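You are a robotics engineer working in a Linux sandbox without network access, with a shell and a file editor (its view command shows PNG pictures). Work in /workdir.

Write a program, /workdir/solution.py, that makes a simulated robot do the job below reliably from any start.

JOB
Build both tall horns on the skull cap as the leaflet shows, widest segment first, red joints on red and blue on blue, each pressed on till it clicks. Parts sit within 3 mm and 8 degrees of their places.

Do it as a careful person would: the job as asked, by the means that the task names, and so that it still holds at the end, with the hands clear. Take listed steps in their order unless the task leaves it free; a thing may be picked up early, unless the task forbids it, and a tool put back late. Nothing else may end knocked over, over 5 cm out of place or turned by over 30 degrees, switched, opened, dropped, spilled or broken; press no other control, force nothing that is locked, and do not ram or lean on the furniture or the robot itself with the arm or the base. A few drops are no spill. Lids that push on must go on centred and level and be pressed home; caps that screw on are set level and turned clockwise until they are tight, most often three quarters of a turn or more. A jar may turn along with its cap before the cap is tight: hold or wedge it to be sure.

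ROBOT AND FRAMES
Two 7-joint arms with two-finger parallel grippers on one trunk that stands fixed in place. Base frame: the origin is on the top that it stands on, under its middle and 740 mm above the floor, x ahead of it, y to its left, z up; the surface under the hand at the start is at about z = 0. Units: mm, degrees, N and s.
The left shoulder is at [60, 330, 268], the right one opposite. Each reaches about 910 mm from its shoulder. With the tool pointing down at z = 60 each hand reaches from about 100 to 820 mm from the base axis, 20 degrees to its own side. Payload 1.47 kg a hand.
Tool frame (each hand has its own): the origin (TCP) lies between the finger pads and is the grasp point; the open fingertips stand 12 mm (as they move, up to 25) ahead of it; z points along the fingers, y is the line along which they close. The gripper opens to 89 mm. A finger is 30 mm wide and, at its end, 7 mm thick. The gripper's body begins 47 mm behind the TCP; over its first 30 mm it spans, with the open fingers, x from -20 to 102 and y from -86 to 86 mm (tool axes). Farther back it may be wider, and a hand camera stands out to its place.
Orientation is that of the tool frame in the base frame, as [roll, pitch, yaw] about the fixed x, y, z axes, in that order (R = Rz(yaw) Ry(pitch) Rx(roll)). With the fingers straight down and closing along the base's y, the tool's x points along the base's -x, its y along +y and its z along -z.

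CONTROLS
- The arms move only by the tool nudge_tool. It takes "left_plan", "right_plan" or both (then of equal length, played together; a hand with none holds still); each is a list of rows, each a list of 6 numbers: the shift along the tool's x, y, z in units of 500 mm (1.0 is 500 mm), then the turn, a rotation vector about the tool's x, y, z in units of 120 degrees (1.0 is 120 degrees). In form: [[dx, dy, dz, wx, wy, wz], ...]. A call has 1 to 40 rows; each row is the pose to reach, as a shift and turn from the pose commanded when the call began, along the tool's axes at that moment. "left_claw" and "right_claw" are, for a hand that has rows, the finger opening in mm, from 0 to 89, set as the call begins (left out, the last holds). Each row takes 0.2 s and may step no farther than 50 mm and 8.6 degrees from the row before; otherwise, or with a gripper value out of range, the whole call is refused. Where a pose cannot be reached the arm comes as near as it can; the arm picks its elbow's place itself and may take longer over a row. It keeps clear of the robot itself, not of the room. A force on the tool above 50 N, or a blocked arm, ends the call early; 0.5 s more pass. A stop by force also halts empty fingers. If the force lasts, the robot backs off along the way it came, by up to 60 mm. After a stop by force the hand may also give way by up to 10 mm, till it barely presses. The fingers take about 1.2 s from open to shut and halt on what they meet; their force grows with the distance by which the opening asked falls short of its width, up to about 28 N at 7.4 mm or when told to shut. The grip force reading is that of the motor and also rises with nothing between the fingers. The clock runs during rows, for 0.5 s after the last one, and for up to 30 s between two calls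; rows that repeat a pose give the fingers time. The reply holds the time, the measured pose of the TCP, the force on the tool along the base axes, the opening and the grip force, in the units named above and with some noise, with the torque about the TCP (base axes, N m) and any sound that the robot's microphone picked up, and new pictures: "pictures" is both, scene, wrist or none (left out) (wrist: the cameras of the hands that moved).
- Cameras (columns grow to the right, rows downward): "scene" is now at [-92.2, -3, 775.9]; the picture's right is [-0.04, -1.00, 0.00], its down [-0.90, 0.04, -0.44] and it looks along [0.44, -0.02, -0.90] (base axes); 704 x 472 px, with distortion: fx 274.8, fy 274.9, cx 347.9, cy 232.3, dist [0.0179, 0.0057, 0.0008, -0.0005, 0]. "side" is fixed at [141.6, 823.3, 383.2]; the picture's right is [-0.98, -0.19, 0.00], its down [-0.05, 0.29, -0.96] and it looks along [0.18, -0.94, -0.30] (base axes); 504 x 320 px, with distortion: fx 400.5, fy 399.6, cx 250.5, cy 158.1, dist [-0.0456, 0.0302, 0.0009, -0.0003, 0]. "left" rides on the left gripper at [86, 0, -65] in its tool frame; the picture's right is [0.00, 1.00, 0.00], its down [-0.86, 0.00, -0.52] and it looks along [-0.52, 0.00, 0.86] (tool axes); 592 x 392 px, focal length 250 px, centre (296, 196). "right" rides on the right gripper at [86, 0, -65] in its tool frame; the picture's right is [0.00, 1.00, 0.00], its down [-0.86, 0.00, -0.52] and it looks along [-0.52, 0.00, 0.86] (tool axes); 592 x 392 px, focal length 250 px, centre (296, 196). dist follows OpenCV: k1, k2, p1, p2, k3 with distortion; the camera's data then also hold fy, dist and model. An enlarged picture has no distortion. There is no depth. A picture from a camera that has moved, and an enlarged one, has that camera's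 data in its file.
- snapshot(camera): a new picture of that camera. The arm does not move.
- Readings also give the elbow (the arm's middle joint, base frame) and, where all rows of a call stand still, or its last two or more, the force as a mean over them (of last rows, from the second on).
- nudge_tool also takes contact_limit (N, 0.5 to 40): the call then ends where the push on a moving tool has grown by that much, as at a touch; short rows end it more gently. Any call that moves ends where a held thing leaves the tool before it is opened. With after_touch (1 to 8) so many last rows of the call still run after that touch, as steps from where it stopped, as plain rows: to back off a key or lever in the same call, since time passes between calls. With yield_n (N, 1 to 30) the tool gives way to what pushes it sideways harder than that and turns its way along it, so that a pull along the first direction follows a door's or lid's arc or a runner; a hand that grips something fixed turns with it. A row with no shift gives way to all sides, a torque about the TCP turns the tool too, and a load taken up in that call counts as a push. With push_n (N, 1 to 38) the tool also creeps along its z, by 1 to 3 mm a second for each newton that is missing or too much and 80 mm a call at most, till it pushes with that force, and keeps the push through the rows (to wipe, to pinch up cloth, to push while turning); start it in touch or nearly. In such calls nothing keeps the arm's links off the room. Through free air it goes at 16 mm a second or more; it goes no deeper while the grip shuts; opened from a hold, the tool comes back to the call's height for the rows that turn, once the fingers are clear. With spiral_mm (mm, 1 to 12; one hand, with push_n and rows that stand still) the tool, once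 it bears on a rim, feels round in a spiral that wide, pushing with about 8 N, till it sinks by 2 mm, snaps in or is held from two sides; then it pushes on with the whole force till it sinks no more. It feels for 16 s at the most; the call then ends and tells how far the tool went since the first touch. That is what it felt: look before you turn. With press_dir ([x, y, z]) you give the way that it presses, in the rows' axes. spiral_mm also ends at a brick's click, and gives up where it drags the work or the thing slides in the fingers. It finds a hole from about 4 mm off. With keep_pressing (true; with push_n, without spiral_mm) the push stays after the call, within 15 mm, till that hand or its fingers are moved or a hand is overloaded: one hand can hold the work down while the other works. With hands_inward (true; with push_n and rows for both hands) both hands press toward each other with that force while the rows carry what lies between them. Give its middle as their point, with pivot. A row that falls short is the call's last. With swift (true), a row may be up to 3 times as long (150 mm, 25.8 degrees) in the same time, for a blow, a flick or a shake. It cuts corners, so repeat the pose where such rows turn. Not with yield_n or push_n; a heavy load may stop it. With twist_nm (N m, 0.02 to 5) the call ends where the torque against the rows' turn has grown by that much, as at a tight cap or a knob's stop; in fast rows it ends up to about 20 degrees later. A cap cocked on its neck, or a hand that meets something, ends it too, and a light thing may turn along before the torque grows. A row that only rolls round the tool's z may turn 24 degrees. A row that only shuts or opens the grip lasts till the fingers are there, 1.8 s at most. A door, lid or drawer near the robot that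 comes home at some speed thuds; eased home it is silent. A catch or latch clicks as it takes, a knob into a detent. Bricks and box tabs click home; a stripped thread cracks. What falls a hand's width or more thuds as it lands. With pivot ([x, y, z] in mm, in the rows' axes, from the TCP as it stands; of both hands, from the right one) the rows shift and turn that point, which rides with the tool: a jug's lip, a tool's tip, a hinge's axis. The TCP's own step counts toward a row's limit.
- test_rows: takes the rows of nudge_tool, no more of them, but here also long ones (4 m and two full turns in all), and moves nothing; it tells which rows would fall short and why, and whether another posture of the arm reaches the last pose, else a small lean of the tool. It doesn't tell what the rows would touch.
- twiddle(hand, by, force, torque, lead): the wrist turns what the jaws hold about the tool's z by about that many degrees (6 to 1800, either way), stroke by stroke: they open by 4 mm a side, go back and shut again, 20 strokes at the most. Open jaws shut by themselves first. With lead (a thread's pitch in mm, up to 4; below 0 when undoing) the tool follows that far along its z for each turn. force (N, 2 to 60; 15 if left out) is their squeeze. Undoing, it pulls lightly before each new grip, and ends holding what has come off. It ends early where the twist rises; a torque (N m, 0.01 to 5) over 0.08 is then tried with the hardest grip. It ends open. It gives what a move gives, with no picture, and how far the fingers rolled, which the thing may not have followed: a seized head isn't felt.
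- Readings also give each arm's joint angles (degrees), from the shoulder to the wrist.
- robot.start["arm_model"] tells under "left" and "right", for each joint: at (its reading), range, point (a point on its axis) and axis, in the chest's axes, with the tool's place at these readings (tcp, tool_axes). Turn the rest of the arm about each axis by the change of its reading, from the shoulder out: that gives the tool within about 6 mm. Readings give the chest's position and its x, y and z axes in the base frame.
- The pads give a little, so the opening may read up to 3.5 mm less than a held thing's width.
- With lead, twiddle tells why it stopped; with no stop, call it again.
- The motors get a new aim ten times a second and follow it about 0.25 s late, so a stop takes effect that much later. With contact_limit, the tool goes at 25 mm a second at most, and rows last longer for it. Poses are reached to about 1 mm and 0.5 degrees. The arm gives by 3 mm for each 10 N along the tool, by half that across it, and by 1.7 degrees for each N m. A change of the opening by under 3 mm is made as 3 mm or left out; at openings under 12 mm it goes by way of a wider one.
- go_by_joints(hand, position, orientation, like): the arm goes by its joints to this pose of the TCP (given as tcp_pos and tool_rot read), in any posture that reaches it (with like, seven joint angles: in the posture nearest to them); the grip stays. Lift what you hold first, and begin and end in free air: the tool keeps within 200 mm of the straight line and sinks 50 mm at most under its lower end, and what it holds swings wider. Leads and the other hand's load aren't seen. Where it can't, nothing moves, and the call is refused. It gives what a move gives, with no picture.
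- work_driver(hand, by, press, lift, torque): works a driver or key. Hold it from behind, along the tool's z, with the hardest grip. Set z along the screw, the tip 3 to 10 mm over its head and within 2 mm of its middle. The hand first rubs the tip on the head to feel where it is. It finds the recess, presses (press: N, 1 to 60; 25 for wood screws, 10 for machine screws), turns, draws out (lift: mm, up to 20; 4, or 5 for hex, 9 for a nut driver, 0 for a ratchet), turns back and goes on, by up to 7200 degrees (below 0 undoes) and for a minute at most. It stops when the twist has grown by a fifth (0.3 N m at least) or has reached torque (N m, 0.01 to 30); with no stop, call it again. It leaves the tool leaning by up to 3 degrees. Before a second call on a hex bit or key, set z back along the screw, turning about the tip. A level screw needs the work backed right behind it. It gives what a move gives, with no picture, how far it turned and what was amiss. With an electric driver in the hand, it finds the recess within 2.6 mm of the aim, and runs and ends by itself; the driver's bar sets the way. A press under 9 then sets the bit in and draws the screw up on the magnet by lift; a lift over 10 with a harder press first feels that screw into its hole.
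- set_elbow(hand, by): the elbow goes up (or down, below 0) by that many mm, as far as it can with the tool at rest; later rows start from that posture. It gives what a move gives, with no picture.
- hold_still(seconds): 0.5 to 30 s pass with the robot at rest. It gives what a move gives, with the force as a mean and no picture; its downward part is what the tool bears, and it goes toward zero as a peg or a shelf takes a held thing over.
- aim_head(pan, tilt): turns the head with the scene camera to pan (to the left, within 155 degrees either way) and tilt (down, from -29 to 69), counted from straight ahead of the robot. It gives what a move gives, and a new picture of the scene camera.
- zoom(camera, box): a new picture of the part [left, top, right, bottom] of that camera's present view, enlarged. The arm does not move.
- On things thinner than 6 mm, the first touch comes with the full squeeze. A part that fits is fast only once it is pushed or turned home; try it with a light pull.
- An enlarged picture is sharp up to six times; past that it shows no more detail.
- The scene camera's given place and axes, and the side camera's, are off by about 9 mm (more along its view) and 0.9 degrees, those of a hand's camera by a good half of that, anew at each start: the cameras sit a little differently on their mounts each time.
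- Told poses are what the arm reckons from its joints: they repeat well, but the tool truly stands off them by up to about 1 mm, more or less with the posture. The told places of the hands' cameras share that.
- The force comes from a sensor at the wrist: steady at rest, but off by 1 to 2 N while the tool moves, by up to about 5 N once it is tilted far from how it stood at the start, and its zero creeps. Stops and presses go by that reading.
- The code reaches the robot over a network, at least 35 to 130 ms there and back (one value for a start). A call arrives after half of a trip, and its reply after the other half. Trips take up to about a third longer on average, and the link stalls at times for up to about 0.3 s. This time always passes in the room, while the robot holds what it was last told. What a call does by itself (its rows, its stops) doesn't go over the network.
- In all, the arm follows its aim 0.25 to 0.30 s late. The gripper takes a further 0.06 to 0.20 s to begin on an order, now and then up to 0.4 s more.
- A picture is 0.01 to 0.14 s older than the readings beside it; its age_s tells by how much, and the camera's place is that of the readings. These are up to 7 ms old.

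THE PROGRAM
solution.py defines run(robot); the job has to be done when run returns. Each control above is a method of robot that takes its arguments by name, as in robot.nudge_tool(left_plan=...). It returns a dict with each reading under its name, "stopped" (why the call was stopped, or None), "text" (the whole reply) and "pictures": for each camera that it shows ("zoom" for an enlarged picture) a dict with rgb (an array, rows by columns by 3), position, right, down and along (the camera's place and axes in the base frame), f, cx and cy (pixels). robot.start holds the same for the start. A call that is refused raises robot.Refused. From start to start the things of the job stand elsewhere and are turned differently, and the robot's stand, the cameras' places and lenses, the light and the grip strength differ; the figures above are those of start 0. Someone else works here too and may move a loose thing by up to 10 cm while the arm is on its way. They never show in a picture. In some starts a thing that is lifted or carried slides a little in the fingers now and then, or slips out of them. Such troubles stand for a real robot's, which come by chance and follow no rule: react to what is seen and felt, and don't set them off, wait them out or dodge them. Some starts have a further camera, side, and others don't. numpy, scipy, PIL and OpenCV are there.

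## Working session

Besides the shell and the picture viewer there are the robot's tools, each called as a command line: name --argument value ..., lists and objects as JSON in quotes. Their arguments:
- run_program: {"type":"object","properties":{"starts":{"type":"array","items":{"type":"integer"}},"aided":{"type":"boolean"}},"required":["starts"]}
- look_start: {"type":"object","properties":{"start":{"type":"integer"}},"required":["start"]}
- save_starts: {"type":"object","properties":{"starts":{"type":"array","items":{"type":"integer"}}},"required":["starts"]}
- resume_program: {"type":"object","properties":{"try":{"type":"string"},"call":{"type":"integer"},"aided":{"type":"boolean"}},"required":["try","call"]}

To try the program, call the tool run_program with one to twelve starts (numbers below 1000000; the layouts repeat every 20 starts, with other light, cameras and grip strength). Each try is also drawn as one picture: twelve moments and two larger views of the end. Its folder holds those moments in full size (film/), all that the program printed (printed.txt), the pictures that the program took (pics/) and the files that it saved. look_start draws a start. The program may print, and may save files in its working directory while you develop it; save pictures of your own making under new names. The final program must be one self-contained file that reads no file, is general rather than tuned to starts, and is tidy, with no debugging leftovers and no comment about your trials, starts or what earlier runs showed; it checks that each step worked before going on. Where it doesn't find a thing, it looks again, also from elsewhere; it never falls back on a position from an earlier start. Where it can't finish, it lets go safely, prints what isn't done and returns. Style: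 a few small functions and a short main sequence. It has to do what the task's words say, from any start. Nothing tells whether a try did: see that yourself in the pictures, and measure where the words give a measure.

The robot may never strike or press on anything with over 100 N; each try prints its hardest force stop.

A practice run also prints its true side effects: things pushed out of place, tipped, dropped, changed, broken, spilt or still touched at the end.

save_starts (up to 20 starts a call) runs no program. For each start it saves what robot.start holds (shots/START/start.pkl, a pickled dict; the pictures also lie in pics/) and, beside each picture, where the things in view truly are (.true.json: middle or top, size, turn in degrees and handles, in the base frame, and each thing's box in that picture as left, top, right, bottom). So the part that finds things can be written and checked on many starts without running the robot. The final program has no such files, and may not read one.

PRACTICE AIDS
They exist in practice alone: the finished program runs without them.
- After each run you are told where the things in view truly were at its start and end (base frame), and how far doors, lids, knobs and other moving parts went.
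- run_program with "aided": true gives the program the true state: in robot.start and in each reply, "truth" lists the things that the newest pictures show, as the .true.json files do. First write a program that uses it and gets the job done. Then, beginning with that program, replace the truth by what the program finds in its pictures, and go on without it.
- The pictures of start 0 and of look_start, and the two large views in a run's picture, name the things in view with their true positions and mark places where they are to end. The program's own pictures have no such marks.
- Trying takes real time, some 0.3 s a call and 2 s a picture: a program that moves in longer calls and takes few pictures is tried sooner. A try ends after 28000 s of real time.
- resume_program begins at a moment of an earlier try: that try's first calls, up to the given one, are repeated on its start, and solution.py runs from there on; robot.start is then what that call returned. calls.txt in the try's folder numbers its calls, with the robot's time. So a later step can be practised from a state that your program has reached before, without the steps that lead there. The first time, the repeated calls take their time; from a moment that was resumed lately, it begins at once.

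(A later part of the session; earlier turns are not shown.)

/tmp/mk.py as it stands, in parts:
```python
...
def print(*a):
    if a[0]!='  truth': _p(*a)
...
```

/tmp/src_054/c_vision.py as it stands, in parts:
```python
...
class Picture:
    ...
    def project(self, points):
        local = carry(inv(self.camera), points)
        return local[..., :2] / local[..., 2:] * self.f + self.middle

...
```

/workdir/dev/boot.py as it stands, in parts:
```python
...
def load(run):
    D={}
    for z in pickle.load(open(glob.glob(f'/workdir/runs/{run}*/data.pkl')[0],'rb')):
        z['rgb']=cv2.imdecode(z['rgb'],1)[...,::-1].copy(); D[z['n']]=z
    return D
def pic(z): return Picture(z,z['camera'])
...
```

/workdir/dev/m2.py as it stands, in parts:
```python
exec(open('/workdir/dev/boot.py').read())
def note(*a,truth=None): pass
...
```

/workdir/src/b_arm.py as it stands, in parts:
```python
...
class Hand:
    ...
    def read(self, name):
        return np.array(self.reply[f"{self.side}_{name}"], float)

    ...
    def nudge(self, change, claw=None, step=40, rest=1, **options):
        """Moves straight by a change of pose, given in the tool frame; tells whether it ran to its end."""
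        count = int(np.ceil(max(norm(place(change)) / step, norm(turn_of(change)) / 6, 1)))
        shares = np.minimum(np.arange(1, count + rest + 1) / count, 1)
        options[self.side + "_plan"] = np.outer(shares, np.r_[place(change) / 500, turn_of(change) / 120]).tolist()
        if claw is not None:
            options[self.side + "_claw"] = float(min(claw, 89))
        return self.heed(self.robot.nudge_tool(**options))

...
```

```bash
cd /workdir && grep -E "EVENT|SNAP" runs/060_start204/notes.txt | cut -c1-150; awk '($1>=585 && $1<=612)||($1>=716 && $1<=726)||($1>=756 && $1<=804)' runs/060_start204/log.txt | grep -v zoom | sed -E "s/nudge_tool //; s/'(left|right)_plan': //; s/ q \[[^]]*\]//; s/-> [0-9.]+ //" | cut -c1-230
```

```text
[110] SNAP between [-3.6, 3.2, 28.6] [-2.0, 3.2, 27.9]
[153] SNAP between [-1.3, 2.6, 29.9] [-1.9, 3.9, 32.1]
[189] SNAP between [-0.5, -0.1, 1.3] [-7.0, 6.9, 21.1]
[226] SNAP between [0.9, -1.0, 0.5] [-3.6, -8.2, 18.0]
[264] SNAP between [0.3, 0.7, 0.5] [-1.8, 6.7, 17.2]
[302] SNAP between [-4.8, -8.3, 24.5] [-5.4, -4.1, 23.7]
[342] SNAP between [-4.9, 7.3, 20.6] [-2.4, 5.1, 20.7]
[380] SNAP between [-5.3, -8.3, 20.4] [-4.4, -4.7, 21.2]
[419] SNAP between [-6.0, 5.1, 22.1] [-3.3, 3.1, 22.5]
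[457] SNAP between [-8.0, -7.4, 20.5] [-4.0, -6.0, 18.9]
[494] SNAP between [-5.6, 6.2, 19.0] [-4.7, 4.2, 20.0]
[555] SNAP between [-1.0, -0.5, 1.3] [-5.9, -6.0, 19.3]
[723] SNAP between [-0.5, -1.2, 0.2] [-7.1, 8.5, 31.6]
[1009] EVENT ['heard: thud']
585 {[2.8, -0.2, 6.1, 0.3, -0.9, -0.2, 4]} [286.8, 87.0, 258.5] [-179.7, 1.0, -151.4] F [0.5, 0.1, -0.1] M [0.0, 0.07, -0.01] w 20.8 []
586 {'contact_limit': 4, [1.3, 0.3, 15.6, -0.2, 0.1, -0.1, 9]} [286.3, 86.6, 252.6] [-179.9, 0.5, -151.4] F [0.2, -0.1, 0.1] M [0.05, 0.05, -0.02] w 20.8 ["stopped in row 6 (left hand): the force on the tool changed by as much as 
587 {[0.0, 0.0, 3.0, 0.0, 0.0, 0.0, 4]} [286.6, 86.5, 252.5] [-179.8, 0.6, -151.4] F [0.4, 1.7, 5.5] M [0.11, 0.08, -0.03] w 20.8 []
588 {[-0.1, 0.3, 1.8, 0.0, 0.0, 0.0, 4]} [286.7, 86.9, 252.4] [-179.7, 0.7, -151.4] F [-0.5, 1.6, 8.3] M [0.13, 0.01, -0.02] w 20.8 []
589 {[0.0, 0.4, 1.1, 0.0, 0.0, 0.0, 4]} [287.0, 86.5, 252.4] [-179.7, 0.7, -151.4] F [-0.6, 3.2, 10.7] M [0.14, 0.06, -0.03] w 20.8 []
590 {[-0.5, -1.1, -5.7, 0.0, 0.0, 0.0, 3]} [286.6, 86.8, 252.5] [-179.9, 0.5, -151.4] F [0.1, -0.4, 0.4] M [0.03, 0.08, -0.01] w 20.8 []
591 {[0.2, 0.0, 26.0, 0.0, 0.0, 0.0, 4]} [291.0, 85.9, 241.3] [-179.6, 1.2, -151.3] F [-0.2, 8.4, 26.8] M [0.3, 0.21, -0.07] w 21.1 []
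592 {[-3.7, -3.0, -14.7, 0.0, 0.0, 0.0, 5]} [291.5, 85.6, 241.8] [179.8, 0.7, -151.3] F [-0.8, -0.3, 0.8] M [0.07, 0.03, -0.02] w 21.1 []
593 {[4.1, 3.8, -24.1, 0.3, -0.2, 0.0, 4]} [285.5, 87.1, 265.3] [180.0, 0.8, -151.3] F [0.3, 0.0, -0.2] M [0.03, 0.05, -0.02] w 21.1 []
595 {[-2.7, 1.4, 16.5, 6.1, 3.4, -1.9, 5]} [287.6, 89.8, 249.2] [-173.6, -2.4, -149.3] F [0.4, 0.0, -0.4] M [0.02, 0.05, -0.02] w 21.1 []
596 {'contact_limit': 4, [-0.5, 1.9, 16.3, -0.3, 0.3, 0.2, 10]} [287.8, 89.4, 242.8] [-173.8, -2.8, -149.8] F [0.0, 0.2, 0.2] M [0.03, 0.06, -0.04] w 21.1 ["stopped in row 6 (left hand): the force on the tool changed by as much as
597 {[-0.1, 0.3, 3.0, 0.0, 0.0, 0.0, 4]} [288.1, 89.4, 242.5] [-173.8, -2.8, -149.8] F [-0.8, 2.0, 4.8] M [0.04, 0.14, -0.03] w 21.1 []
598 {[-0.1, 0.7, 1.7, 0.0, 0.0, 0.0, 4]} [288.0, 89.5, 242.4] [-173.8, -2.7, -149.7] F [0.1, 2.4, 6.7] M [0.11, 0.16, -0.04] w 21.1 []
599 {[-0.3, 0.6, 1.4, 0.0, 0.0, 0.0, 4]} [287.8, 90.1, 241.9] [-173.6, -2.7, -149.8] F [-0.9, 1.7, 9.7] M [0.07, 0.14, -0.02] w 21.1 []
600 {[0.1, -0.9, -5.3, 0.0, 0.0, 0.0, 3]} [287.6, 89.7, 242.4] [-173.8, -2.8, -149.8] F [-0.3, 0.3, 2.4] M [0.03, 0.08, -0.01] w 21.1 []
601 {[-1.3, 2.8, 25.8, 0.0, 0.0, 0.0, 4]} [290.8, 90.2, 240.8] [-173.7, -2.3, -149.8] F [-8.5, 14.3, 44.7] M [0.68, 0.61, -0.1] w 21.1 []
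602 {[-2.0, -3.9, -24.2, 0.0, 0.0, 0.0, 8]} [290.2, 90.0, 242.4] [-173.8, -2.8, -149.9] F [-1.8, -0.7, 3.7] M [0.0, 0.13, -0.01] w 21.1 []
603 {[3.2, -0.3, -13.3, -0.1, -0.1, -0.3, 3]} [288.2, 90.7, 253.6] [-173.9, -2.9, -149.3] F [0.4, -0.2, -0.6] M [0.04, 0.06, -0.04] w 21.1 []
605 {[0.9, 0.1, 4.8, -0.0, -0.2, 0.3, 4]} [287.3, 89.5, 248.6] [-174.1, -2.2, -149.8] F [0.3, -0.6, -0.5] M [0.11, 0.05, -0.02] w 21.1 []
606 {'contact_limit': 4, [-0.8, 1.8, 15.7, 0.2, 0.5, -0.3, 9]} [288.3, 89.5, 242.8] [-173.9, -2.9, -149.8] F [0.3, 0.0, 0.6] M [0.04, 0.08, -0.03] w 21.1 ["stopped in row 6 (left hand): the force on the tool changed by as much as 
607 {[-0.2, 0.3, 3.0, 0.0, 0.0, 0.0, 4]} [288.1, 89.8, 242.3] [-173.8, -2.7, -149.9] F [0.4, 1.7, 4.8] M [0.08, 0.06, -0.05] w 21.1 []
608 {[-0.3, 0.6, 1.7, 0.0, 0.0, 0.0, 4]} [288.2, 89.8, 242.3] [-173.8, -2.7, -149.9] F [0.8, 2.2, 7.0] M [0.16, 0.08, -0.05] w 21.1 []
609 {[-0.4, 0.6, 1.3, 0.0, 0.0, 0.0, 4]} [288.2, 90.0, 242.2] [-173.7, -2.7, -149.9] F [-0.6, 1.3, 10.0] M [0.16, 0.08, -0.03] w 21.1 []
610 {[0.7, -0.9, -5.5, 0.0, 0.0, 0.0, 3]} [287.0, 89.9, 242.7] [-173.9, -2.8, -149.9] F [1.1, -0.2, 1.3] M [0.03, 0.05, -0.04] w 21.1 []
611 {[-1.3, 2.8, 25.8, 0.0, 0.0, 0.0, 4]} [290.7, 90.0, 240.6] [-173.7, -2.3, -149.8] F [-6.7, 15.4, 43.6] M [0.6, 0.45, -0.1] w 21.1 []
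612 {[-2.3, -4.4, -23.7, 0.0, 0.0, 0.0, 8]} [290.4, 90.0, 242.0] [-173.9, -3.0, -149.9] F [-2.4, -0.6, 4.6] M [0.03, 0.15, -0.01] w 21.1 []
716 {[-0.1, 0.3, 6.9, 0.1, -0.4, 0.3, 4]} [288.9, 87.5, 258.4] [-179.7, 0.3, 28.8] F [0.1, -0.2, -0.2] M [0.06, 0.02, -0.03] w 20.8 []
717 {'contact_limit': 4, [0.2, -0.4, 16.6, -0.1, 0.1, 0.2, 10]} [289.2, 86.9, 250.5] [-179.7, 0.3, 28.3] F [-0.2, -1.4, -0.7] M [0.1, 0.08, -0.04] w 20.8 ["stopped in row 7 (left hand): the force on the tool changed by as much as 
718 {[0.0, 0.0, 3.0, 0.0, 0.0, 0.0, 4]} [289.3, 87.2, 250.5] [179.9, 0.2, 28.4] F [0.5, 0.3, 4.9] M [0.1, 0.05, -0.03] w 20.8 []
719 {[0.1, -0.1, 1.8, 0.0, 0.0, 0.0, 4]} [289.6, 87.2, 250.1] [179.9, 0.2, 28.4] F [-1.1, 0.0, 6.7] M [0.03, 0.04, -0.02] w 20.8 []
720 {[-0.2, -0.2, 1.5, 0.0, 0.0, 0.0, 4]} [289.8, 87.5, 249.8] [179.9, 0.2, 28.4] F [-1.0, 0.6, 8.6] M [0.09, 0.16, -0.04] w 20.8 []
721 {[-0.1, -0.2, 1.0, 0.0, 0.0, 0.0, 4]} [289.8, 87.3, 249.6] [179.9, 0.1, 28.4] F [-1.8, 2.3, 10.5] M [0.14, 0.11, -0.05] w 20.8 []
722 {[0.9, 0.4, -6.4, 0.0, 0.0, 0.0, 3]} [289.3, 87.7, 249.7] [-179.9, 0.3, 28.4] F [-0.5, -1.2, 0.2] M [0.11, 0.11, -0.05] w 20.8 []
723 {[0.1, 0.0, 26.0, 0.0, 0.0, 0.0, 4]} [292.1, 88.0, 240.3] [179.8, -0.1, 28.4] F [-7.1, 8.5, 31.6] M [0.31, 0.32, -0.05] w 21.6 ['heard: snap']
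724 {[2.6, 1.1, -16.6, 0.0, 0.0, 0.0, 6]} [291.3, 87.8, 241.5] [-180.0, 0.4, 28.3] F [-4.6, -2.5, 1.1] M [-0.07, 0.04, 0.01] w 21.6 []
725 {[0.0, 0.0, 0.0, 0.0, 0.0, 0.0, 5], 'left_claw': 36.53702714150624} [291.3, 87.6, 241.4] [-180.0, 0.4, 28.3] F [0.5, -0.3, -0.2] M [0.07, 0.09, -0.03] w 36.5 []
726 {[0.0, 0.0, -80.0, -0.0, -0.0, 0.0, 7]} [293.0, 88.5, 320.2] [-180.0, 0.4, 28.3] F [0.2, -0.3, -0.7] M [0.07, 0.03, -0.03] w 36.5 []
756 {[-0.6, 0.7, 6.4, 0.1, 0.2, -0.2, 4]} [290.1, -109.2, 258.5] [-179.9, 0.0, 152.2] F [0.2, -0.3, -0.1] M [0.07, 0.04, -0.03] w 20.8 []
757 {'contact_limit': 4, [1.2, 0.0, 16.2, -0.1, -0.2, 0.3, 10]} [289.1, -109.2, 251.9] [-179.7, 0.2, 151.6] F [0.0, -0.3, 0.5] M [0.08, 0.03, -0.03] w 20.8 ["stopped in row 7 (left hand): the force on the tool changed by as much a
758 {[0.0, 0.0, 3.0, 0.0, 0.0, 0.0, 4]} [289.3, -109.3, 251.8] [-179.6, 0.4, 151.6] F [-0.4, -0.7, 4.5] M [0.12, 0.04, -0.03] w 20.8 []
759 {[0.1, -0.1, 2.2, 0.0, 0.0, 0.0, 4]} [289.7, -109.5, 251.0] [-179.6, 0.5, 151.6] F [-0.7, -0.1, 7.0] M [0.11, 0.05, -0.03] w 20.8 []
760 {[0.2, -0.0, 1.5, 0.0, 0.0, 0.0, 4]} [289.5, -109.9, 250.6] [-179.6, 0.6, 151.6] F [0.0, 0.5, 9.0] M [0.1, 0.04, -0.02] w 20.8 []
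761 {[0.1, 0.1, 0.9, 0.0, 0.0, 0.0, 4]} [289.5, -109.9, 250.6] [-179.6, 0.6, 151.6] F [0.0, 0.4, 8.8] M [0.12, 0.05, -0.03] w 20.8 []
762 {[0.1, 0.1, 0.9, 0.0, 0.0, 0.0, 4]} [289.6, -109.8, 250.5] [-179.5, 0.7, 151.6] F [0.1, -0.4, 10.1] M [0.08, 0.03, -0.03] w 20.8 []
763 {[-1.3, -0.4, -7.1, 0.0, 0.0, 0.0, 3]} [289.6, -109.5, 250.8] [-179.8, 0.2, 151.6] F [-0.2, -0.2, 0.6] M [0.11, 0.04, -0.03] w 20.8 []
764 {[0.1, 0.1, 26.0, 0.0, 0.0, 0.0, 4]} [291.9, -112.5, 244.7] [-179.3, 1.4, 151.7] F [-2.4, 5.1, 30.5] M [0.3, 0.12, -0.01] w 21.1 []
765 {[1.0, 0.7, 1.8, 0.0, 0.0, 0.0, 4]} [291.8, -112.3, 244.2] [-179.2, 1.6, 151.7] F [-1.1, 3.6, 31.5] M [0.24, 0.09, -0.03] w 21.1 []
766 {[0.6, 0.6, 1.8, 0.0, 0.0, 0.0, 4]} [292.2, -112.5, 243.9] [-179.1, 1.6, 151.7] F [-0.8, 3.2, 32.8] M [0.27, 0.13, -0.03] w 21.6 []
767 {[0.6, 0.5, 1.8, 0.0, 0.0, 0.0, 4]} [291.9, -111.6, 240.1] [-179.2, 1.6, 151.7] F [-0.2, 1.5, 30.0] M [0.25, 0.04, 0.0] w 21.1 []
768 {[-5.7, -2.8, -20.5, 0.0, 0.0, 0.0, 7]} [291.7, -110.9, 240.7] [180.0, 0.4, 151.6] F [-1.4, 3.7, 3.3] M [0.15, -0.14, -0.08] w 21.1 []
769 {[3.2, 0.7, -24.7, 0.0, 0.2, -0.3, 4]} [289.7, -109.9, 264.8] [-179.9, 0.2, 152.1] F [0.3, -0.3, -0.5] M [0.07, 0.06, -0.02] w 21.1 []
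771 {[4.5, -1.5, 10.4, -6.0, -2.0, 2.6, 5]} [285.5, -109.0, 254.0] [174.1, 1.7, 149.6] F [0.2, -0.3, -0.5] M [0.08, 0.04, -0.03] w 21.1 []
772 {'contact_limit': 4, [0.8, -2.0, 15.4, -0.1, -0.4, 0.2, 9]} [285.2, -109.4, 247.8] [173.9, 2.2, 149.6] F [0.7, -0.4, 0.5] M [0.11, 0.08, -0.01] w 21.1 ["stopped in row 6 (left hand): the force on the tool changed by as much as
773 {[0.1, -0.3, 3.0, 0.0, 0.0, 0.0, 4]} [285.6, -109.6, 247.6] [173.9, 2.4, 149.6] F [0.2, -0.4, 4.4] M [0.05, -0.03, -0.02] w 21.1 []
774 {[0.1, -0.2, 2.1, 0.0, 0.0, 0.0, 4]} [285.6, -109.7, 247.5] [174.0, 2.6, 149.6] F [0.7, -0.1, 7.8] M [0.06, -0.01, -0.02] w 21.1 []
775 {[-0.0, -0.0, 1.1, 0.0, 0.0, 0.0, 4]} [285.6, -109.9, 247.4] [174.0, 2.7, 149.6] F [0.8, 0.4, 8.8] M [0.04, -0.02, -0.02] w 21.1 []
776 {[0.0, 0.1, 0.8, 0.0, 0.0, 0.0, 4]} [285.8, -110.1, 247.3] [174.0, 2.7, 149.6] F [0.7, 0.8, 10.5] M [0.09, -0.02, -0.02] w 21.1 []
777 {[-1.1, 0.1, -6.5, 0.0, 0.0, 0.0, 3]} [285.8, -109.6, 247.7] [173.9, 2.2, 149.6] F [0.1, 0.1, -0.1] M [0.03, 0.01, -0.04] w 21.1 []
778 {[1.0, -2.8, 25.8, 0.0, 0.0, 0.0, 4]} [288.1, -114.6, 240.6] [174.6, 3.4, 149.1] F [1.1, -0.4, 26.8] M [0.1, 0.17, -0.06] w 21.1 []
779 {[-0.1, -0.1, 1.8, 0.0, 0.0, 0.0, 4]} [288.4, -115.0, 240.3] [174.6, 3.6, 149.1] F [1.1, 0.4, 29.5] M [0.1, 0.17, -0.08] w 21.1 []
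780 {[0.0, 0.0, 1.8, 0.0, 0.0, 0.0, 4]} [288.5, -115.4, 240.1] [174.8, 3.5, 149.1] F [1.1, 0.6, 30.7] M [0.06, 0.28, -0.07] w 21.1 []
781 {[0.0, 0.1, 1.8, 0.0, 0.0, 0.0, 4]} [288.8, -115.7, 239.6] [174.8, 3.8, 149.2] F [1.4, 0.0, 33.1] M [0.02, 0.24, -0.05] w 21.6 []
782 {[-0.1, 0.0, 1.8, 0.0, 0.0, 0.0, 4]} [289.0, -116.1, 239.5] [174.8, 3.8, 149.1] F [0.2, 0.9, 35.2] M [0.09, 0.18, -0.05] w 21.6 []
783 {[0.2, 0.0, 1.8, 0.0, 0.0, 0.0, 4]} [289.2, -116.2, 239.4] [174.9, 4.0, 149.1] F [0.4, 0.4, 37.8] M [0.08, 0.22, -0.05] w 21.6 []
784 {[0.2, -0.0, 1.8, 0.0, 0.0, 0.0, 4]} [289.3, -116.3, 239.2] [174.9, 4.0, 149.1] F [0.1, 0.3, 39.4] M [0.15, 0.23, -0.06] w 21.6 []
785 {[0.2, -0.0, 1.5, 0.0, 0.0, 0.0, 4]} [289.4, -116.8, 238.5] [174.8, 4.1, 149.1] F [0.7, 1.6, 42.4] M [0.14, 0.23, -0.1] w 21.6 []
786 {[0.2, 0.3, 0.8, 0.0, 0.0, 0.0, 4]} [289.6, -116.6, 238.5] [175.0, 4.1, 149.1] F [-0.1, 0.6, 42.6] M [0.11, 0.26, -0.06] w 21.6 []
787 {[-8.8, -3.0, -29.7, 0.0, 0.0, 0.0, 9]} [289.4, -115.8, 239.6] [174.0, 2.0, 149.3] F [-2.9, 5.5, 5.3] M [0.04, 0.27, 0.05] w 21.6 []
788 {[6.4, 5.8, -21.6, -0.0, -0.1, -0.1, 4]} [284.1, -107.9, 250.8] [173.8, 1.6, 149.0] F [-0.2, 2.3, -13.5] M [-0.03, 0.15, -0.06] w 22.1 []
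790 {[-5.8, 0.1, 1.8, 1.5, 1.3, -1.6, 4]} [290.3, -113.1, 258.1] [175.6, 1.1, 151.1] F [0.0, -0.4, -0.3] M [0.08, 0.01, -0.03] w 21.6 []
791 {'contact_limit': 4, [2.5, -0.3, 24.9, -0.2, 0.6, 0.5, 14]} [290.1, -112.9, 243.9] [175.2, 0.9, 150.5] F [-0.3, -0.6, 0.5] M [0.12, 0.02, -0.04] w 21.6 ["stopped in row 11 (left hand): the force on the tool changed by as much 
792 {[0.0, -0.3, 3.0, 0.0, 0.0, 0.0, 4]} [290.4, -112.6, 243.9] [175.4, 1.1, 150.6] F [0.1, -1.9, 4.0] M [0.1, 0.08, -0.01] w 21.6 []
793 {[-0.1, -0.4, 2.3, 0.0, 0.0, 0.0, 4]} [290.4, -113.4, 243.6] [175.5, 0.8, 150.6] F [-0.7, -0.2, 7.5] M [0.1, 0.07, -0.03] w 21.6 []
794 {[0.2, -0.1, 1.3, 0.0, 0.0, 0.0, 4]} [290.1, -113.6, 243.7] [175.5, 0.9, 150.6] F [0.0, 0.2, 9.1] M [0.09, 0.08, -0.03] w 21.6 []
795 {[0.1, 0.0, 0.8, 0.0, 0.0, 0.0, 4]} [290.5, -113.5, 243.7] [175.6, 0.9, 150.6] F [-0.7, -0.3, 10.6] M [0.08, 0.09, -0.03] w 21.6 []
796 {[-0.8, 0.4, -7.1, 0.0, 0.0, 0.0, 3]} [290.3, -112.6, 244.0] [175.3, 0.5, 150.6] F [-0.3, -1.1, 0.4] M [0.11, -0.02, -0.03] w 21.6 []
797 {[0.2, -2.1, 25.9, 0.0, 0.0, 0.0, 4]} [291.8, -117.1, 241.1] [176.2, 1.7, 150.5] F [-2.9, 5.4, 34.5] M [0.14, 0.25, -0.06] w 21.1 []
798 {[1.1, 0.6, 1.8, 0.0, 0.0, 0.0, 4]} [291.9, -116.9, 241.0] [176.3, 1.8, 150.5] F [-2.4, 4.1, 37.0] M [0.12, 0.34, -0.06] w 21.1 []
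799 {[0.9, 0.4, 1.8, 0.0, 0.0, 0.0, 4]} [291.7, -117.1, 240.9] [176.4, 1.9, 150.5] F [-1.2, 4.3, 39.7] M [0.1, 0.37, -0.09] w 21.1 []
800 {[0.7, 0.6, 1.5, 0.0, 0.0, 0.0, 4]} [291.7, -116.8, 241.0] [176.5, 2.1, 150.5] F [-1.3, 2.7, 40.7] M [0.1, 0.34, -0.05] w 21.1 []
801 {[0.6, 0.3, 1.2, 0.0, 0.0, 0.0, 4]} [291.8, -116.7, 241.0] [176.7, 2.2, 150.5] F [-1.0, 2.0, 42.2] M [0.03, 0.4, -0.04] w 21.1 []
802 {[0.4, 0.3, 0.8, 0.0, 0.0, 0.0, 4]} [291.9, -116.8, 240.9] [176.7, 2.2, 150.5] F [-1.2, 2.1, 43.1] M [0.02, 0.41, -0.05] w 21.1 []
803 {[-8.2, -3.9, -30.0, 0.0, 0.0, 0.0, 9]} [292.4, -118.0, 242.6] [175.3, 0.5, 150.5] F [-1.1, 0.9, 3.8] M [0.14, 0.08, -0.03] w 21.1 []
804 {[-0.3, 3.3, -39.9, 0.0, 0.0, 0.0, 4]} [292.4, -117.6, 280.5] [175.3, 0.5, 150.6] F [-0.1, -0.5, -0.4] M [0.12, -0.01, -0.03] w 21.1 []
```

View /workdir/runs/060_start204/film.png

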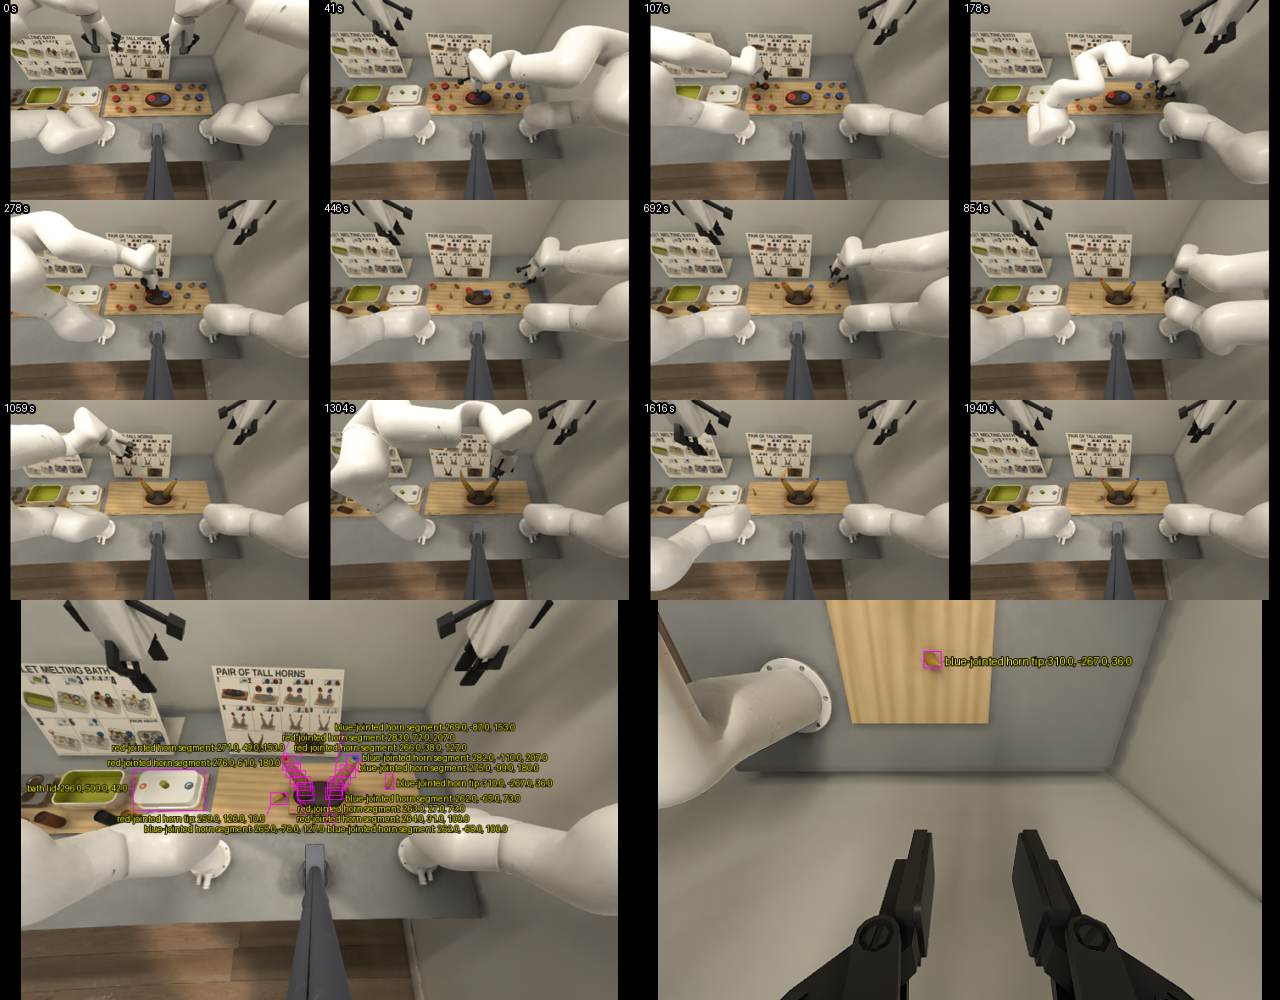

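```bash
cd /workdir && awk '($1>=1005 && $1<=1010)' runs/060_start204/log.txt | cut -c1-330; python - <<'E'
import glob,re,collections
for f in sorted(glob.glob('runs/04[3-9]*/notes.txt')+glob.glob('runs/05[0-5]*/notes.txt')+glob.glob('runs/060*/notes.txt')):
    L=open(f).read().split('\n'); lv=None; way=None; k=0; pressed=False
    for i,l in enumerate(L):
        m=re.search(r'PART (\d) (-?1)',l)
        if m: lv=m[1]+' '+m[2]
        m=re.search(r'way (\w+) \((.*?)\)',l)
        if m: way=m[2]; k=0; pressed=False
        if 'touch [' in l: pressed=True
        if 'in hand' in l and 'in hand' in L[i+1] and l.split()[0]==L[i+1].split()[0]:
            k+=1
            a,b=[re.search(r'in hand (\[.*?\]) (\[.*?\]) (\S+)',x) for x in (l,L[i+1])]
            if float(b[3])>1.2*float(a[3]) and way and way.count(',')==2 and not pressed:
                nxt=[re.sub(r'\[\d+\] ','',x)[:28] for x in L[i+2:i+12] if re.search('touch|eased',x)][:2]
                print(f[5:-10],l.split()[0],'L',lv,way,'#',k,a[3],b[3],b[1],b[2],nxt)
E
```

```text
1005 zoom {'camera': 'right', 'box': [199, 120, 408, 259]}
1006 nudge_tool {'right_plan': [0.8, 0.7, 0.1, 0.1, 0.4, -0.3, 3]} -> 1695.8 [307.4, -272.3, 99.8] [180.0, -0.1, 32.8] F [-0.8, 0.1, 0.3] M [-0.04, -0.1, 0.02] w 36.5 q [6, -33, 9, 169, 7, 43, -25] []
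1007 nudge_tool {'contact_limit': 6, 'right_plan': [-1.2, -0.2, 62.9, -0.0, -0.3, -0.3, 33]} -> 1703.0 [305.7, -273.1, 36.5] [-179.8, 0.2, 32.8] F [-0.8, 0.0, 0.0] M [-0.02, -0.11, 0.02] w 36.5 q [5, -17, 10, 172, 7, 25, -24] []
1008 zoom {'camera': 'right', 'box': [141, 167, 474, 389]}
1009 nudge_tool {'right_plan': [0.0, 0.0, 0.0, 0.0, 0.0, 0.0, 5], 'right_claw': 0.0} -> 1705.5 [305.8, -273.1, 36.5] [-179.8, 0.2, 33.3] F [-0.9, -0.2, 0.1] M [-0.01, -0.12, 0.02] w 20.8 q [5, -17, 10, 172, 7, 25, -25] ['heard: thud']
1010 nudge_tool {'right_plan': [-0.3, -0.3, -80.0, 0.0, 0.0, 0.0, 5]} -> 1707.2 [306.1, -273.1, 116.9] [-179.8, 0.2, 33.2] F [-0.5, 0.0, -0.2] M [-0.02, -0.07, 0.01] w 20.8 q [6, -36, 8, 168, 6, 48, -25] []
049_start6 [370] L 3 -1 0, 0, 1 # 1 0.42 0.64 [-0.2  0.2  1. ] [-0.3  0.4 -0. ] ['touch [ 0.4 -0.4  0.7] [-0.3', 'eased [ 0.5 -0.4  0.6] False']
051_start4 [141] L 6 1 0, 0, 1 # 3 0.45 0.60 [ 1.3  2.4 -0.8] [-0.8  0.2  0.2] ['touch [ 0.4  0.8  7.2] [-0.4', 'eased [ 1.2  1.9  5.3] False']
052_start7 [79] L 6 1 0, 0, 1 # 3 0.47 0.60 [ 1.2  2.2 -0.7] [-0.7  0.1  0.2] ['touch [-0.6  1.1  6.6] [ 0. ', 'eased [ 1.4  0.6  6. ] False']
053_start3 [536] L 3 1 16, 315, 1 # 1 0.39 0.61 [ 1.1  1.1  1.4] [-0.2  0.2 -0.6] ['touch [ 0.5  0.6  0.7] [ 0.4', 'eased [ 0.5  0.4  0.7] False']
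054_start107 [130] L 0 -1 16, 315, -1 # 3 0.18 0.64 [-0.9  0.8 -6.2] [ 1.4  1.   0.5] ['touch [-0.5 -0.1  0.6] [-0.4', 'eased [-0.1  0.3  0.6] False']
054_start107 [326] L 2 1 0, 0, 1 # 3 0.31 0.61 [ 0.4  0.1 -2.4] [ 0.2 -1.7 -1.2] ['touch [ 0.1 -0.2  5.3] [-0.2', 'eased [ 0.  -0.1  0.6] False']
054_start107 [636] L 6 1 28, 45, -1 # 1 0.37 0.53 [ 0.3  0.1  0.8] [-2.5  0.1  0.4] []
054_start107 [665] L 6 1 0, 0, -1 # 2 0.38 0.52 [ 0.4  0.3  0.1] [-0.2 -2.1  1. ] ['touch [-0.3  0.5  6.4] [-0.4', 'eased [ 0.1  0.6  4.5] False']
054_start108 [93] L 0 -1 0, 0, 1 # 1 0.51 0.62 [ 0.5  0.2 -0.5] [-0.1  0.2 -0.2] ['touch [ 0.2  0.2  5.5] [ 0. ', 'eased [ 0.4  0.2  0.6] False']
054_start108 [250] L 2 -1 16, 135, -1 # 2 0.48 0.60 [ 0.4 -0.5  0.1] [ 0.  -0.6  2.1] ['touch [ 0.4 -0.7  1.9] [ 0.1', 'eased [ 0.2 -0.9  1.8] False']
054_start109 [626] L 6 -1 0, 0, 1 # 3 0.35 0.53 [ 1.2 -2.  -0.6] [ 1.4 -1.4 -0.7] ['touch [-0.5 -0.6  7.3] [ 0.2', 'eased [-0.1 -0.8  7.2] False']
054_start110 [132] L 0 1 16, 135, 1 # 1 0.52 0.66 [ 1.4 -1.2 -0.6] [-0.1 -0.1 -0.3] ['touch [-0.1  0.2  6.7] [-0.1', 'eased [ 0.6 -0.5  0.9] False']
054_start110 [453] L 4 1 0, 0, 1 # 2 0.47 0.58 [ 0.4  0.1 -1. ] [ 0.3 -1.6  0.5] ['touch [-0.   0.2  1. ] [-0.2', 'eased [ 0.2  0.6  0.9] False']
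054_start110 [456] L 4 1 0, 0, 1 # 3 0.47 0.59 [-0.2 -0.2 -0.4] [ 0.6 -1.8  0.1] ['touch [-0.   0.2  1. ] [-0.2', 'eased [ 0.2  0.6  0.9] False']
054_start111 [136] L 0 1 0, 0, -1 # 2 0.42 0.53 [ 0.4  0.3 -0.2] [ 0.4 -0.7 -1.4] ['touch [ 0.3  0.4  1.2] [-0.3', 'eased [ 0.6  0.2  1.1] False']
054_start111 [614] L 6 -1 0, 0, 1 # 1 0.53 0.64 [ 0.8 -0.8 -1.1] [-0.6 -0.3  0.3] ['touch [-0.2 -0.7  5.7] [ 0.1', 'eased [ 0.3 -1.4  4.9] False']
054_start112 [238] L 1 1 0, 0, -1 # 2 0.29 0.54 [ 0.3  0.2 -1.8] [ 0.5 -0.9 -2.4] ['touch [-0.   0.5  0.9] [-0.5', 'eased [-0.1  0.5  0.8] False']
054_start112 [455] L 4 -1 16, 270, -1 # 2 0.47 0.58 [ 0.8 -0.1  0.3] [ 0.4 -1.   0.5] ['touch [ 0.3 -0.3  1. ] [ 0. ', 'eased [-0.  -0.4  1.1] False']
054_start112 [615] L 6 -1 0, 0, 1 # 3 0.43 0.55 [ 1.1 -1.9 -0.7] [ 0.8  0.1 -0.3] ['touch [-0.1 -0.7  6.6] [ 0.2', 'eased [ 0.7 -0.9  6. ] False']
054_start2 [94] L 0 -1 0, 0, 1 # 1 0.50 0.61 [ 0.1  0.  -0.4] [-0.1  0.1 -0.2] ['touch [-0.  -0.5  1. ] [-0.1', 'eased [-0.3 -0.5  1. ] False']
055_start112 [71] L 6 1 0, 0, 1 # 3 0.45 0.55 [ 1.3  2.  -0.5] [-0.7  0.   0.2] ['touch [-0.3  0.7  6.8] [-0.2', 'eased [-0.   0.9  6.9] False']
060_start200 [415] L 4 -1 16, 270, -1 # 2 0.20 0.57 [ 0.9 -1.3 -3. ] [-9.1 -1.6 -1. ] ['touch [ 0.2 -0.2  0.8] [-0.1', 'eased [-0.2 -0.5  0.7] False']
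060_start200 [572] L 6 -1 0, 0, 1 # 2 0.31 0.57 [ 0.5 -0.8 -1.3] [ 0.3 -1.8 -0.4] ['touch [-0.5 -0.2  6.1] [-0.3', 'eased [ 0.6 -1.3  4.4] False']
060_start201 [207] L 1 1 0, 0, -1 # 2 0.46 0.57 [ 0.3  0.3 -0.2] [ 0.3 -0.6 -1.5] ['touch [-0.2  0.1  6.1] [-0.7', 'eased [-0.   0.1  0.8] False']
060_start201 [703] L 6 1 0, 0, 1 # 2 0.47 0.59 [ 1.   1.7  0.3] [-1.  -0.   0.2] ['touch [ 0.6  0.4  7.4] [-0.3', 'eased [ 1.7  0.6  6. ] False']
060_start203 [611] L 6 1 0, 0, 1 # 1 0.54 0.68 [-0.6 -1.8 -0.3] [ 0.9 -0.3 -0.3] ['touch [ 1.   0.2  6.3] [ 0. ', 'eased [ 1.   0.2  5.6] False']
060_start204 [217] L 1 1 0, 0, -1 # 3 0.42 0.51 [ 0.6  0.4  0.4] [ 0.5 -0.3  0.6] ['touch [-0.3  0.6  6.3] [-0.3', 'eased [ 0.2  0.1  0.5] False']
060_start204 [368] L 3 1 0, 0, -1 # 2 0.44 0.55 [ 0.   0.4 -0.5] [ 0.3 -0.6 -1.6] ['touch [-0.2  0.5  5.8] [-0.3', 'eased [ 0.2  0.4  0.2] False']
060_start204 [542] L 5 1 16, 135, -1 # 1 0.46 0.58 [-0.5 -0.3 -1.1] [-0.3 -0.5 -1.1] ['touch [-0.5 -0.1 -0.6] [-0.4', 'eased [-0.6  0.  -0.6] False']
060_start204 [584] L 6 -1 0, 0, 1 # 3 0.45 0.55 [ 1.4 -2.5 -1. ] [ 0.8  0.3 -0.3] ['touch [-0.2 -0.3  6.7] [-0.3', 'eased [-0.  -0.6  6.6] False']
060_start204 [973] L 6 1 0, 0, 1 # 1 0.47 0.63 [-0.  -0.1 -1. ] [ 1.   0.6 -0.6] []
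060_start214 [243] L 1 1 28, 270, -1 # 2 0.42 0.52 [ 0.3 -0.2 -1.4] [-1.8 -1.5  0.4] ['touch [ 0.   0.   5.7] [-0.1', 'eased [ 0.3  0.2  0.5] False']
060_start214 [586] L 5 1 28, 135, -1 # 3 0.39 0.56 [-1.1 -0.6 -3.5] [ 0.4 -0.7  0.8] ['touch [ 0.3  0.5  1.1] [-0.3', 'eased [-0.1  0.6  1.2] False']
060_start215 [277] L 2 -1 16, 135, -1 # 2 0.39 0.53 [ 0.7 -0.4  0.4] [-0.2 -0.9  1.6] ['touch [ 0.4 -0.1  6. ] [ 0.6', 'eased [ 0.3 -0.2  1.2] False']
060_start215 [353] L 3 -1 0, 0, 1 # 2 0.32 0.57 [ 0.6 -0.1 -1.7] [ 0.4 -3.4  1.5] ['touch [-0.6 -0.7  6.4] [ 0. ', 'eased [ 0.3  0.2  0.5] False']
060_start215 [398] L 3 1 0, 0, -1 # 2 0.49 0.59 [ 0.6  0.5  0.2] [ 0.1 -0.7 -1.9] ['touch [ 0.2  0.6  7.3] [ 0.1', 'eased [ 0.7  0.3  1.5] False']
060_start215 [518] L 5 -1 0, 0, -1 # 3 0.40 0.57 [ 0.2 -0.2 -0.7] [ 1.7 -1.6  0.2] ['touch [-0.7 -0.1  0.4] [-0.1', 'eased [-0.1 -0.3  0.6] False']
060_start215 [588] L 6 -1 0, 0, 1 # 1 0.53 0.64 [ 0.6 -1.  -1.2] [-0.6 -0.3  0.8] ['touch [-0.8 -0.9  6.4] [-0.4', 'eased [ 0.  -0.8  5.8] False']
060_start215 [636] L 6 1 0, 0, 1 # 3 0.47 0.59 [ 1.1  2.3 -0.9] [-0.6  0.2  0.1] ['touch [ 0.8  0.3  6.2] [-0.2', 'eased [ 0.9 -0.   6.4] False']
060_start216 [206] L 1 1 0, 0, -1 # 1 0.47 0.57 [ 0.3  1.   0.6] [ 0.3  0.  -0.3] ['touch [ 0.3  0.3  0.3] [ 0. ', 'eased [-0.   0.5  0.3] False']
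060_start216 [384] L 3 1 0, 0, -1 # 2 0.34 0.52 [ 0.9  0.7 -1.8] [-0.5 -4.4 -3.7] ['touch [ 0.1  0.2  0.3] [ 0.1', 'eased [ 0.1  0.2  0.3] False']
060_start217 [268] L 2 -1 16, 135, -1 # 2 0.31 0.60 [ 1.1 -0.6 -1.9] [ 0.8 -0.3  1. ] ['touch [ 0.  -0.2  6.7] [ 0.1', 'eased [ 0.3 -0.   1.4] False']
060_start217 [380] L 3 1 0, 0, -1 # 2 0.36 0.57 [ 0.7  0.7 -1.6] [-0.2 -3.7 -3.7] ['touch [ 0.1  0.2  0.4] [-0.6', 'eased [-0.1  0.6  0.3] False']
060_start218 [277] L 2 -1 16, 135, 1 # 1 0.54 0.66 [ 0.9 -0.3 -0.3] [-0.2  0.6 -1.1] ['touch [ 0.8  0.2  5.5] [ 0.3', 'eased [ 1.1 -0.1  1.6] False']
060_start218 [356] L 3 -1 0, 0, 1 # 1 0.50 0.66 [ 0.9  0.  -0.5] [-0.2  0.8 -0.8] ['touch [-0.1 -0.4  6.5] [ 0. ', 'eased [ 1.2 -0.9  0.4] False']
060_start218 [611] L 6 -1 0, 0, 1 # 1 0.45 0.59 [ 1.  -0.6 -0.4] [-1.1  0.7  0.5] ['touch [-0.  -0.3  6.4] [ 0. ', 'eased [ 1.5 -1.4  3.7] False']
060_start219 [359] L 3 1 0, 0, -1 # 3 0.48 0.61 [ 0.6  0.4  0.4] [ 0.6 -0.2  0.3] ['touch [ 0.5  0.6  2. ] [-0.4', 'eased [ 0.2  0.5  2. ] False']
060_start219 [587] L 6 1 0, 0, 1 # 3 0.47 0.63 [ 1.2  2.  -0.6] [-0.7  0.1  0.3] ['touch [ 0.6  0.3  5.9] [ 0. ', 'eased [ 1.2  1.3  4. ] False']
```

```bash
cd /workdir && cat > /tmp/t.py <<'E'
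exec(open('/workdir/dev/boot.py').read())
D=load('060_start204')
import re
kinds={}
for l in open('runs/060_start204/log.txt'):
    p=l.split()
    if len(p)>3 and p[1]=='zoom': kinds[int(p[0])]=p[3].strip("',")
sc=[n for n in D if kinds[n]=='scene' and n>727][::2]
print(sc)
ims=[]
for n in sc[:]:
    p=pic(D[n]); u,v=p.project(np.array([285,78,235.])).astype(int); h=int(p.f*45/600)
    im=D[n]['rgb'][max(v-h,0):v+h,max(u-h,0):u+h]
    im=cv2.resize(im,(160,160)); cv2.putText(im,str(n),(2,14),0,0.5,(255,255,0),1); ims.append(im)
while len(ims)%8: ims.append(ims[0]*0)
top=np.vstack([np.hstack(ims[i:i+8]) for i in range(0,len(ims),8)])
row=np.hstack([cv2.resize(D[n]['rgb'],(426,284)) for n in (577,581,584)]); row=np.pad(row,((0,0),(0,2),(0,0)))
row2=np.hstack([cv2.resize(D[n]['rgb'],(426,284)) for n in (727,817,866)]); row2=np.pad(row2,((0,0),(0,2),(0,0)))
cv2.imwrite('/tmp/o.png',np.vstack([top,row,row2])[...,::-1])
E
python /tmp/t.py
```

```text
[729, 813, 819, 844, 875, 881, 913, 919, 949, 955, 988, 995, 1024, 1035, 1064, 1073, 1103, 1114]
```

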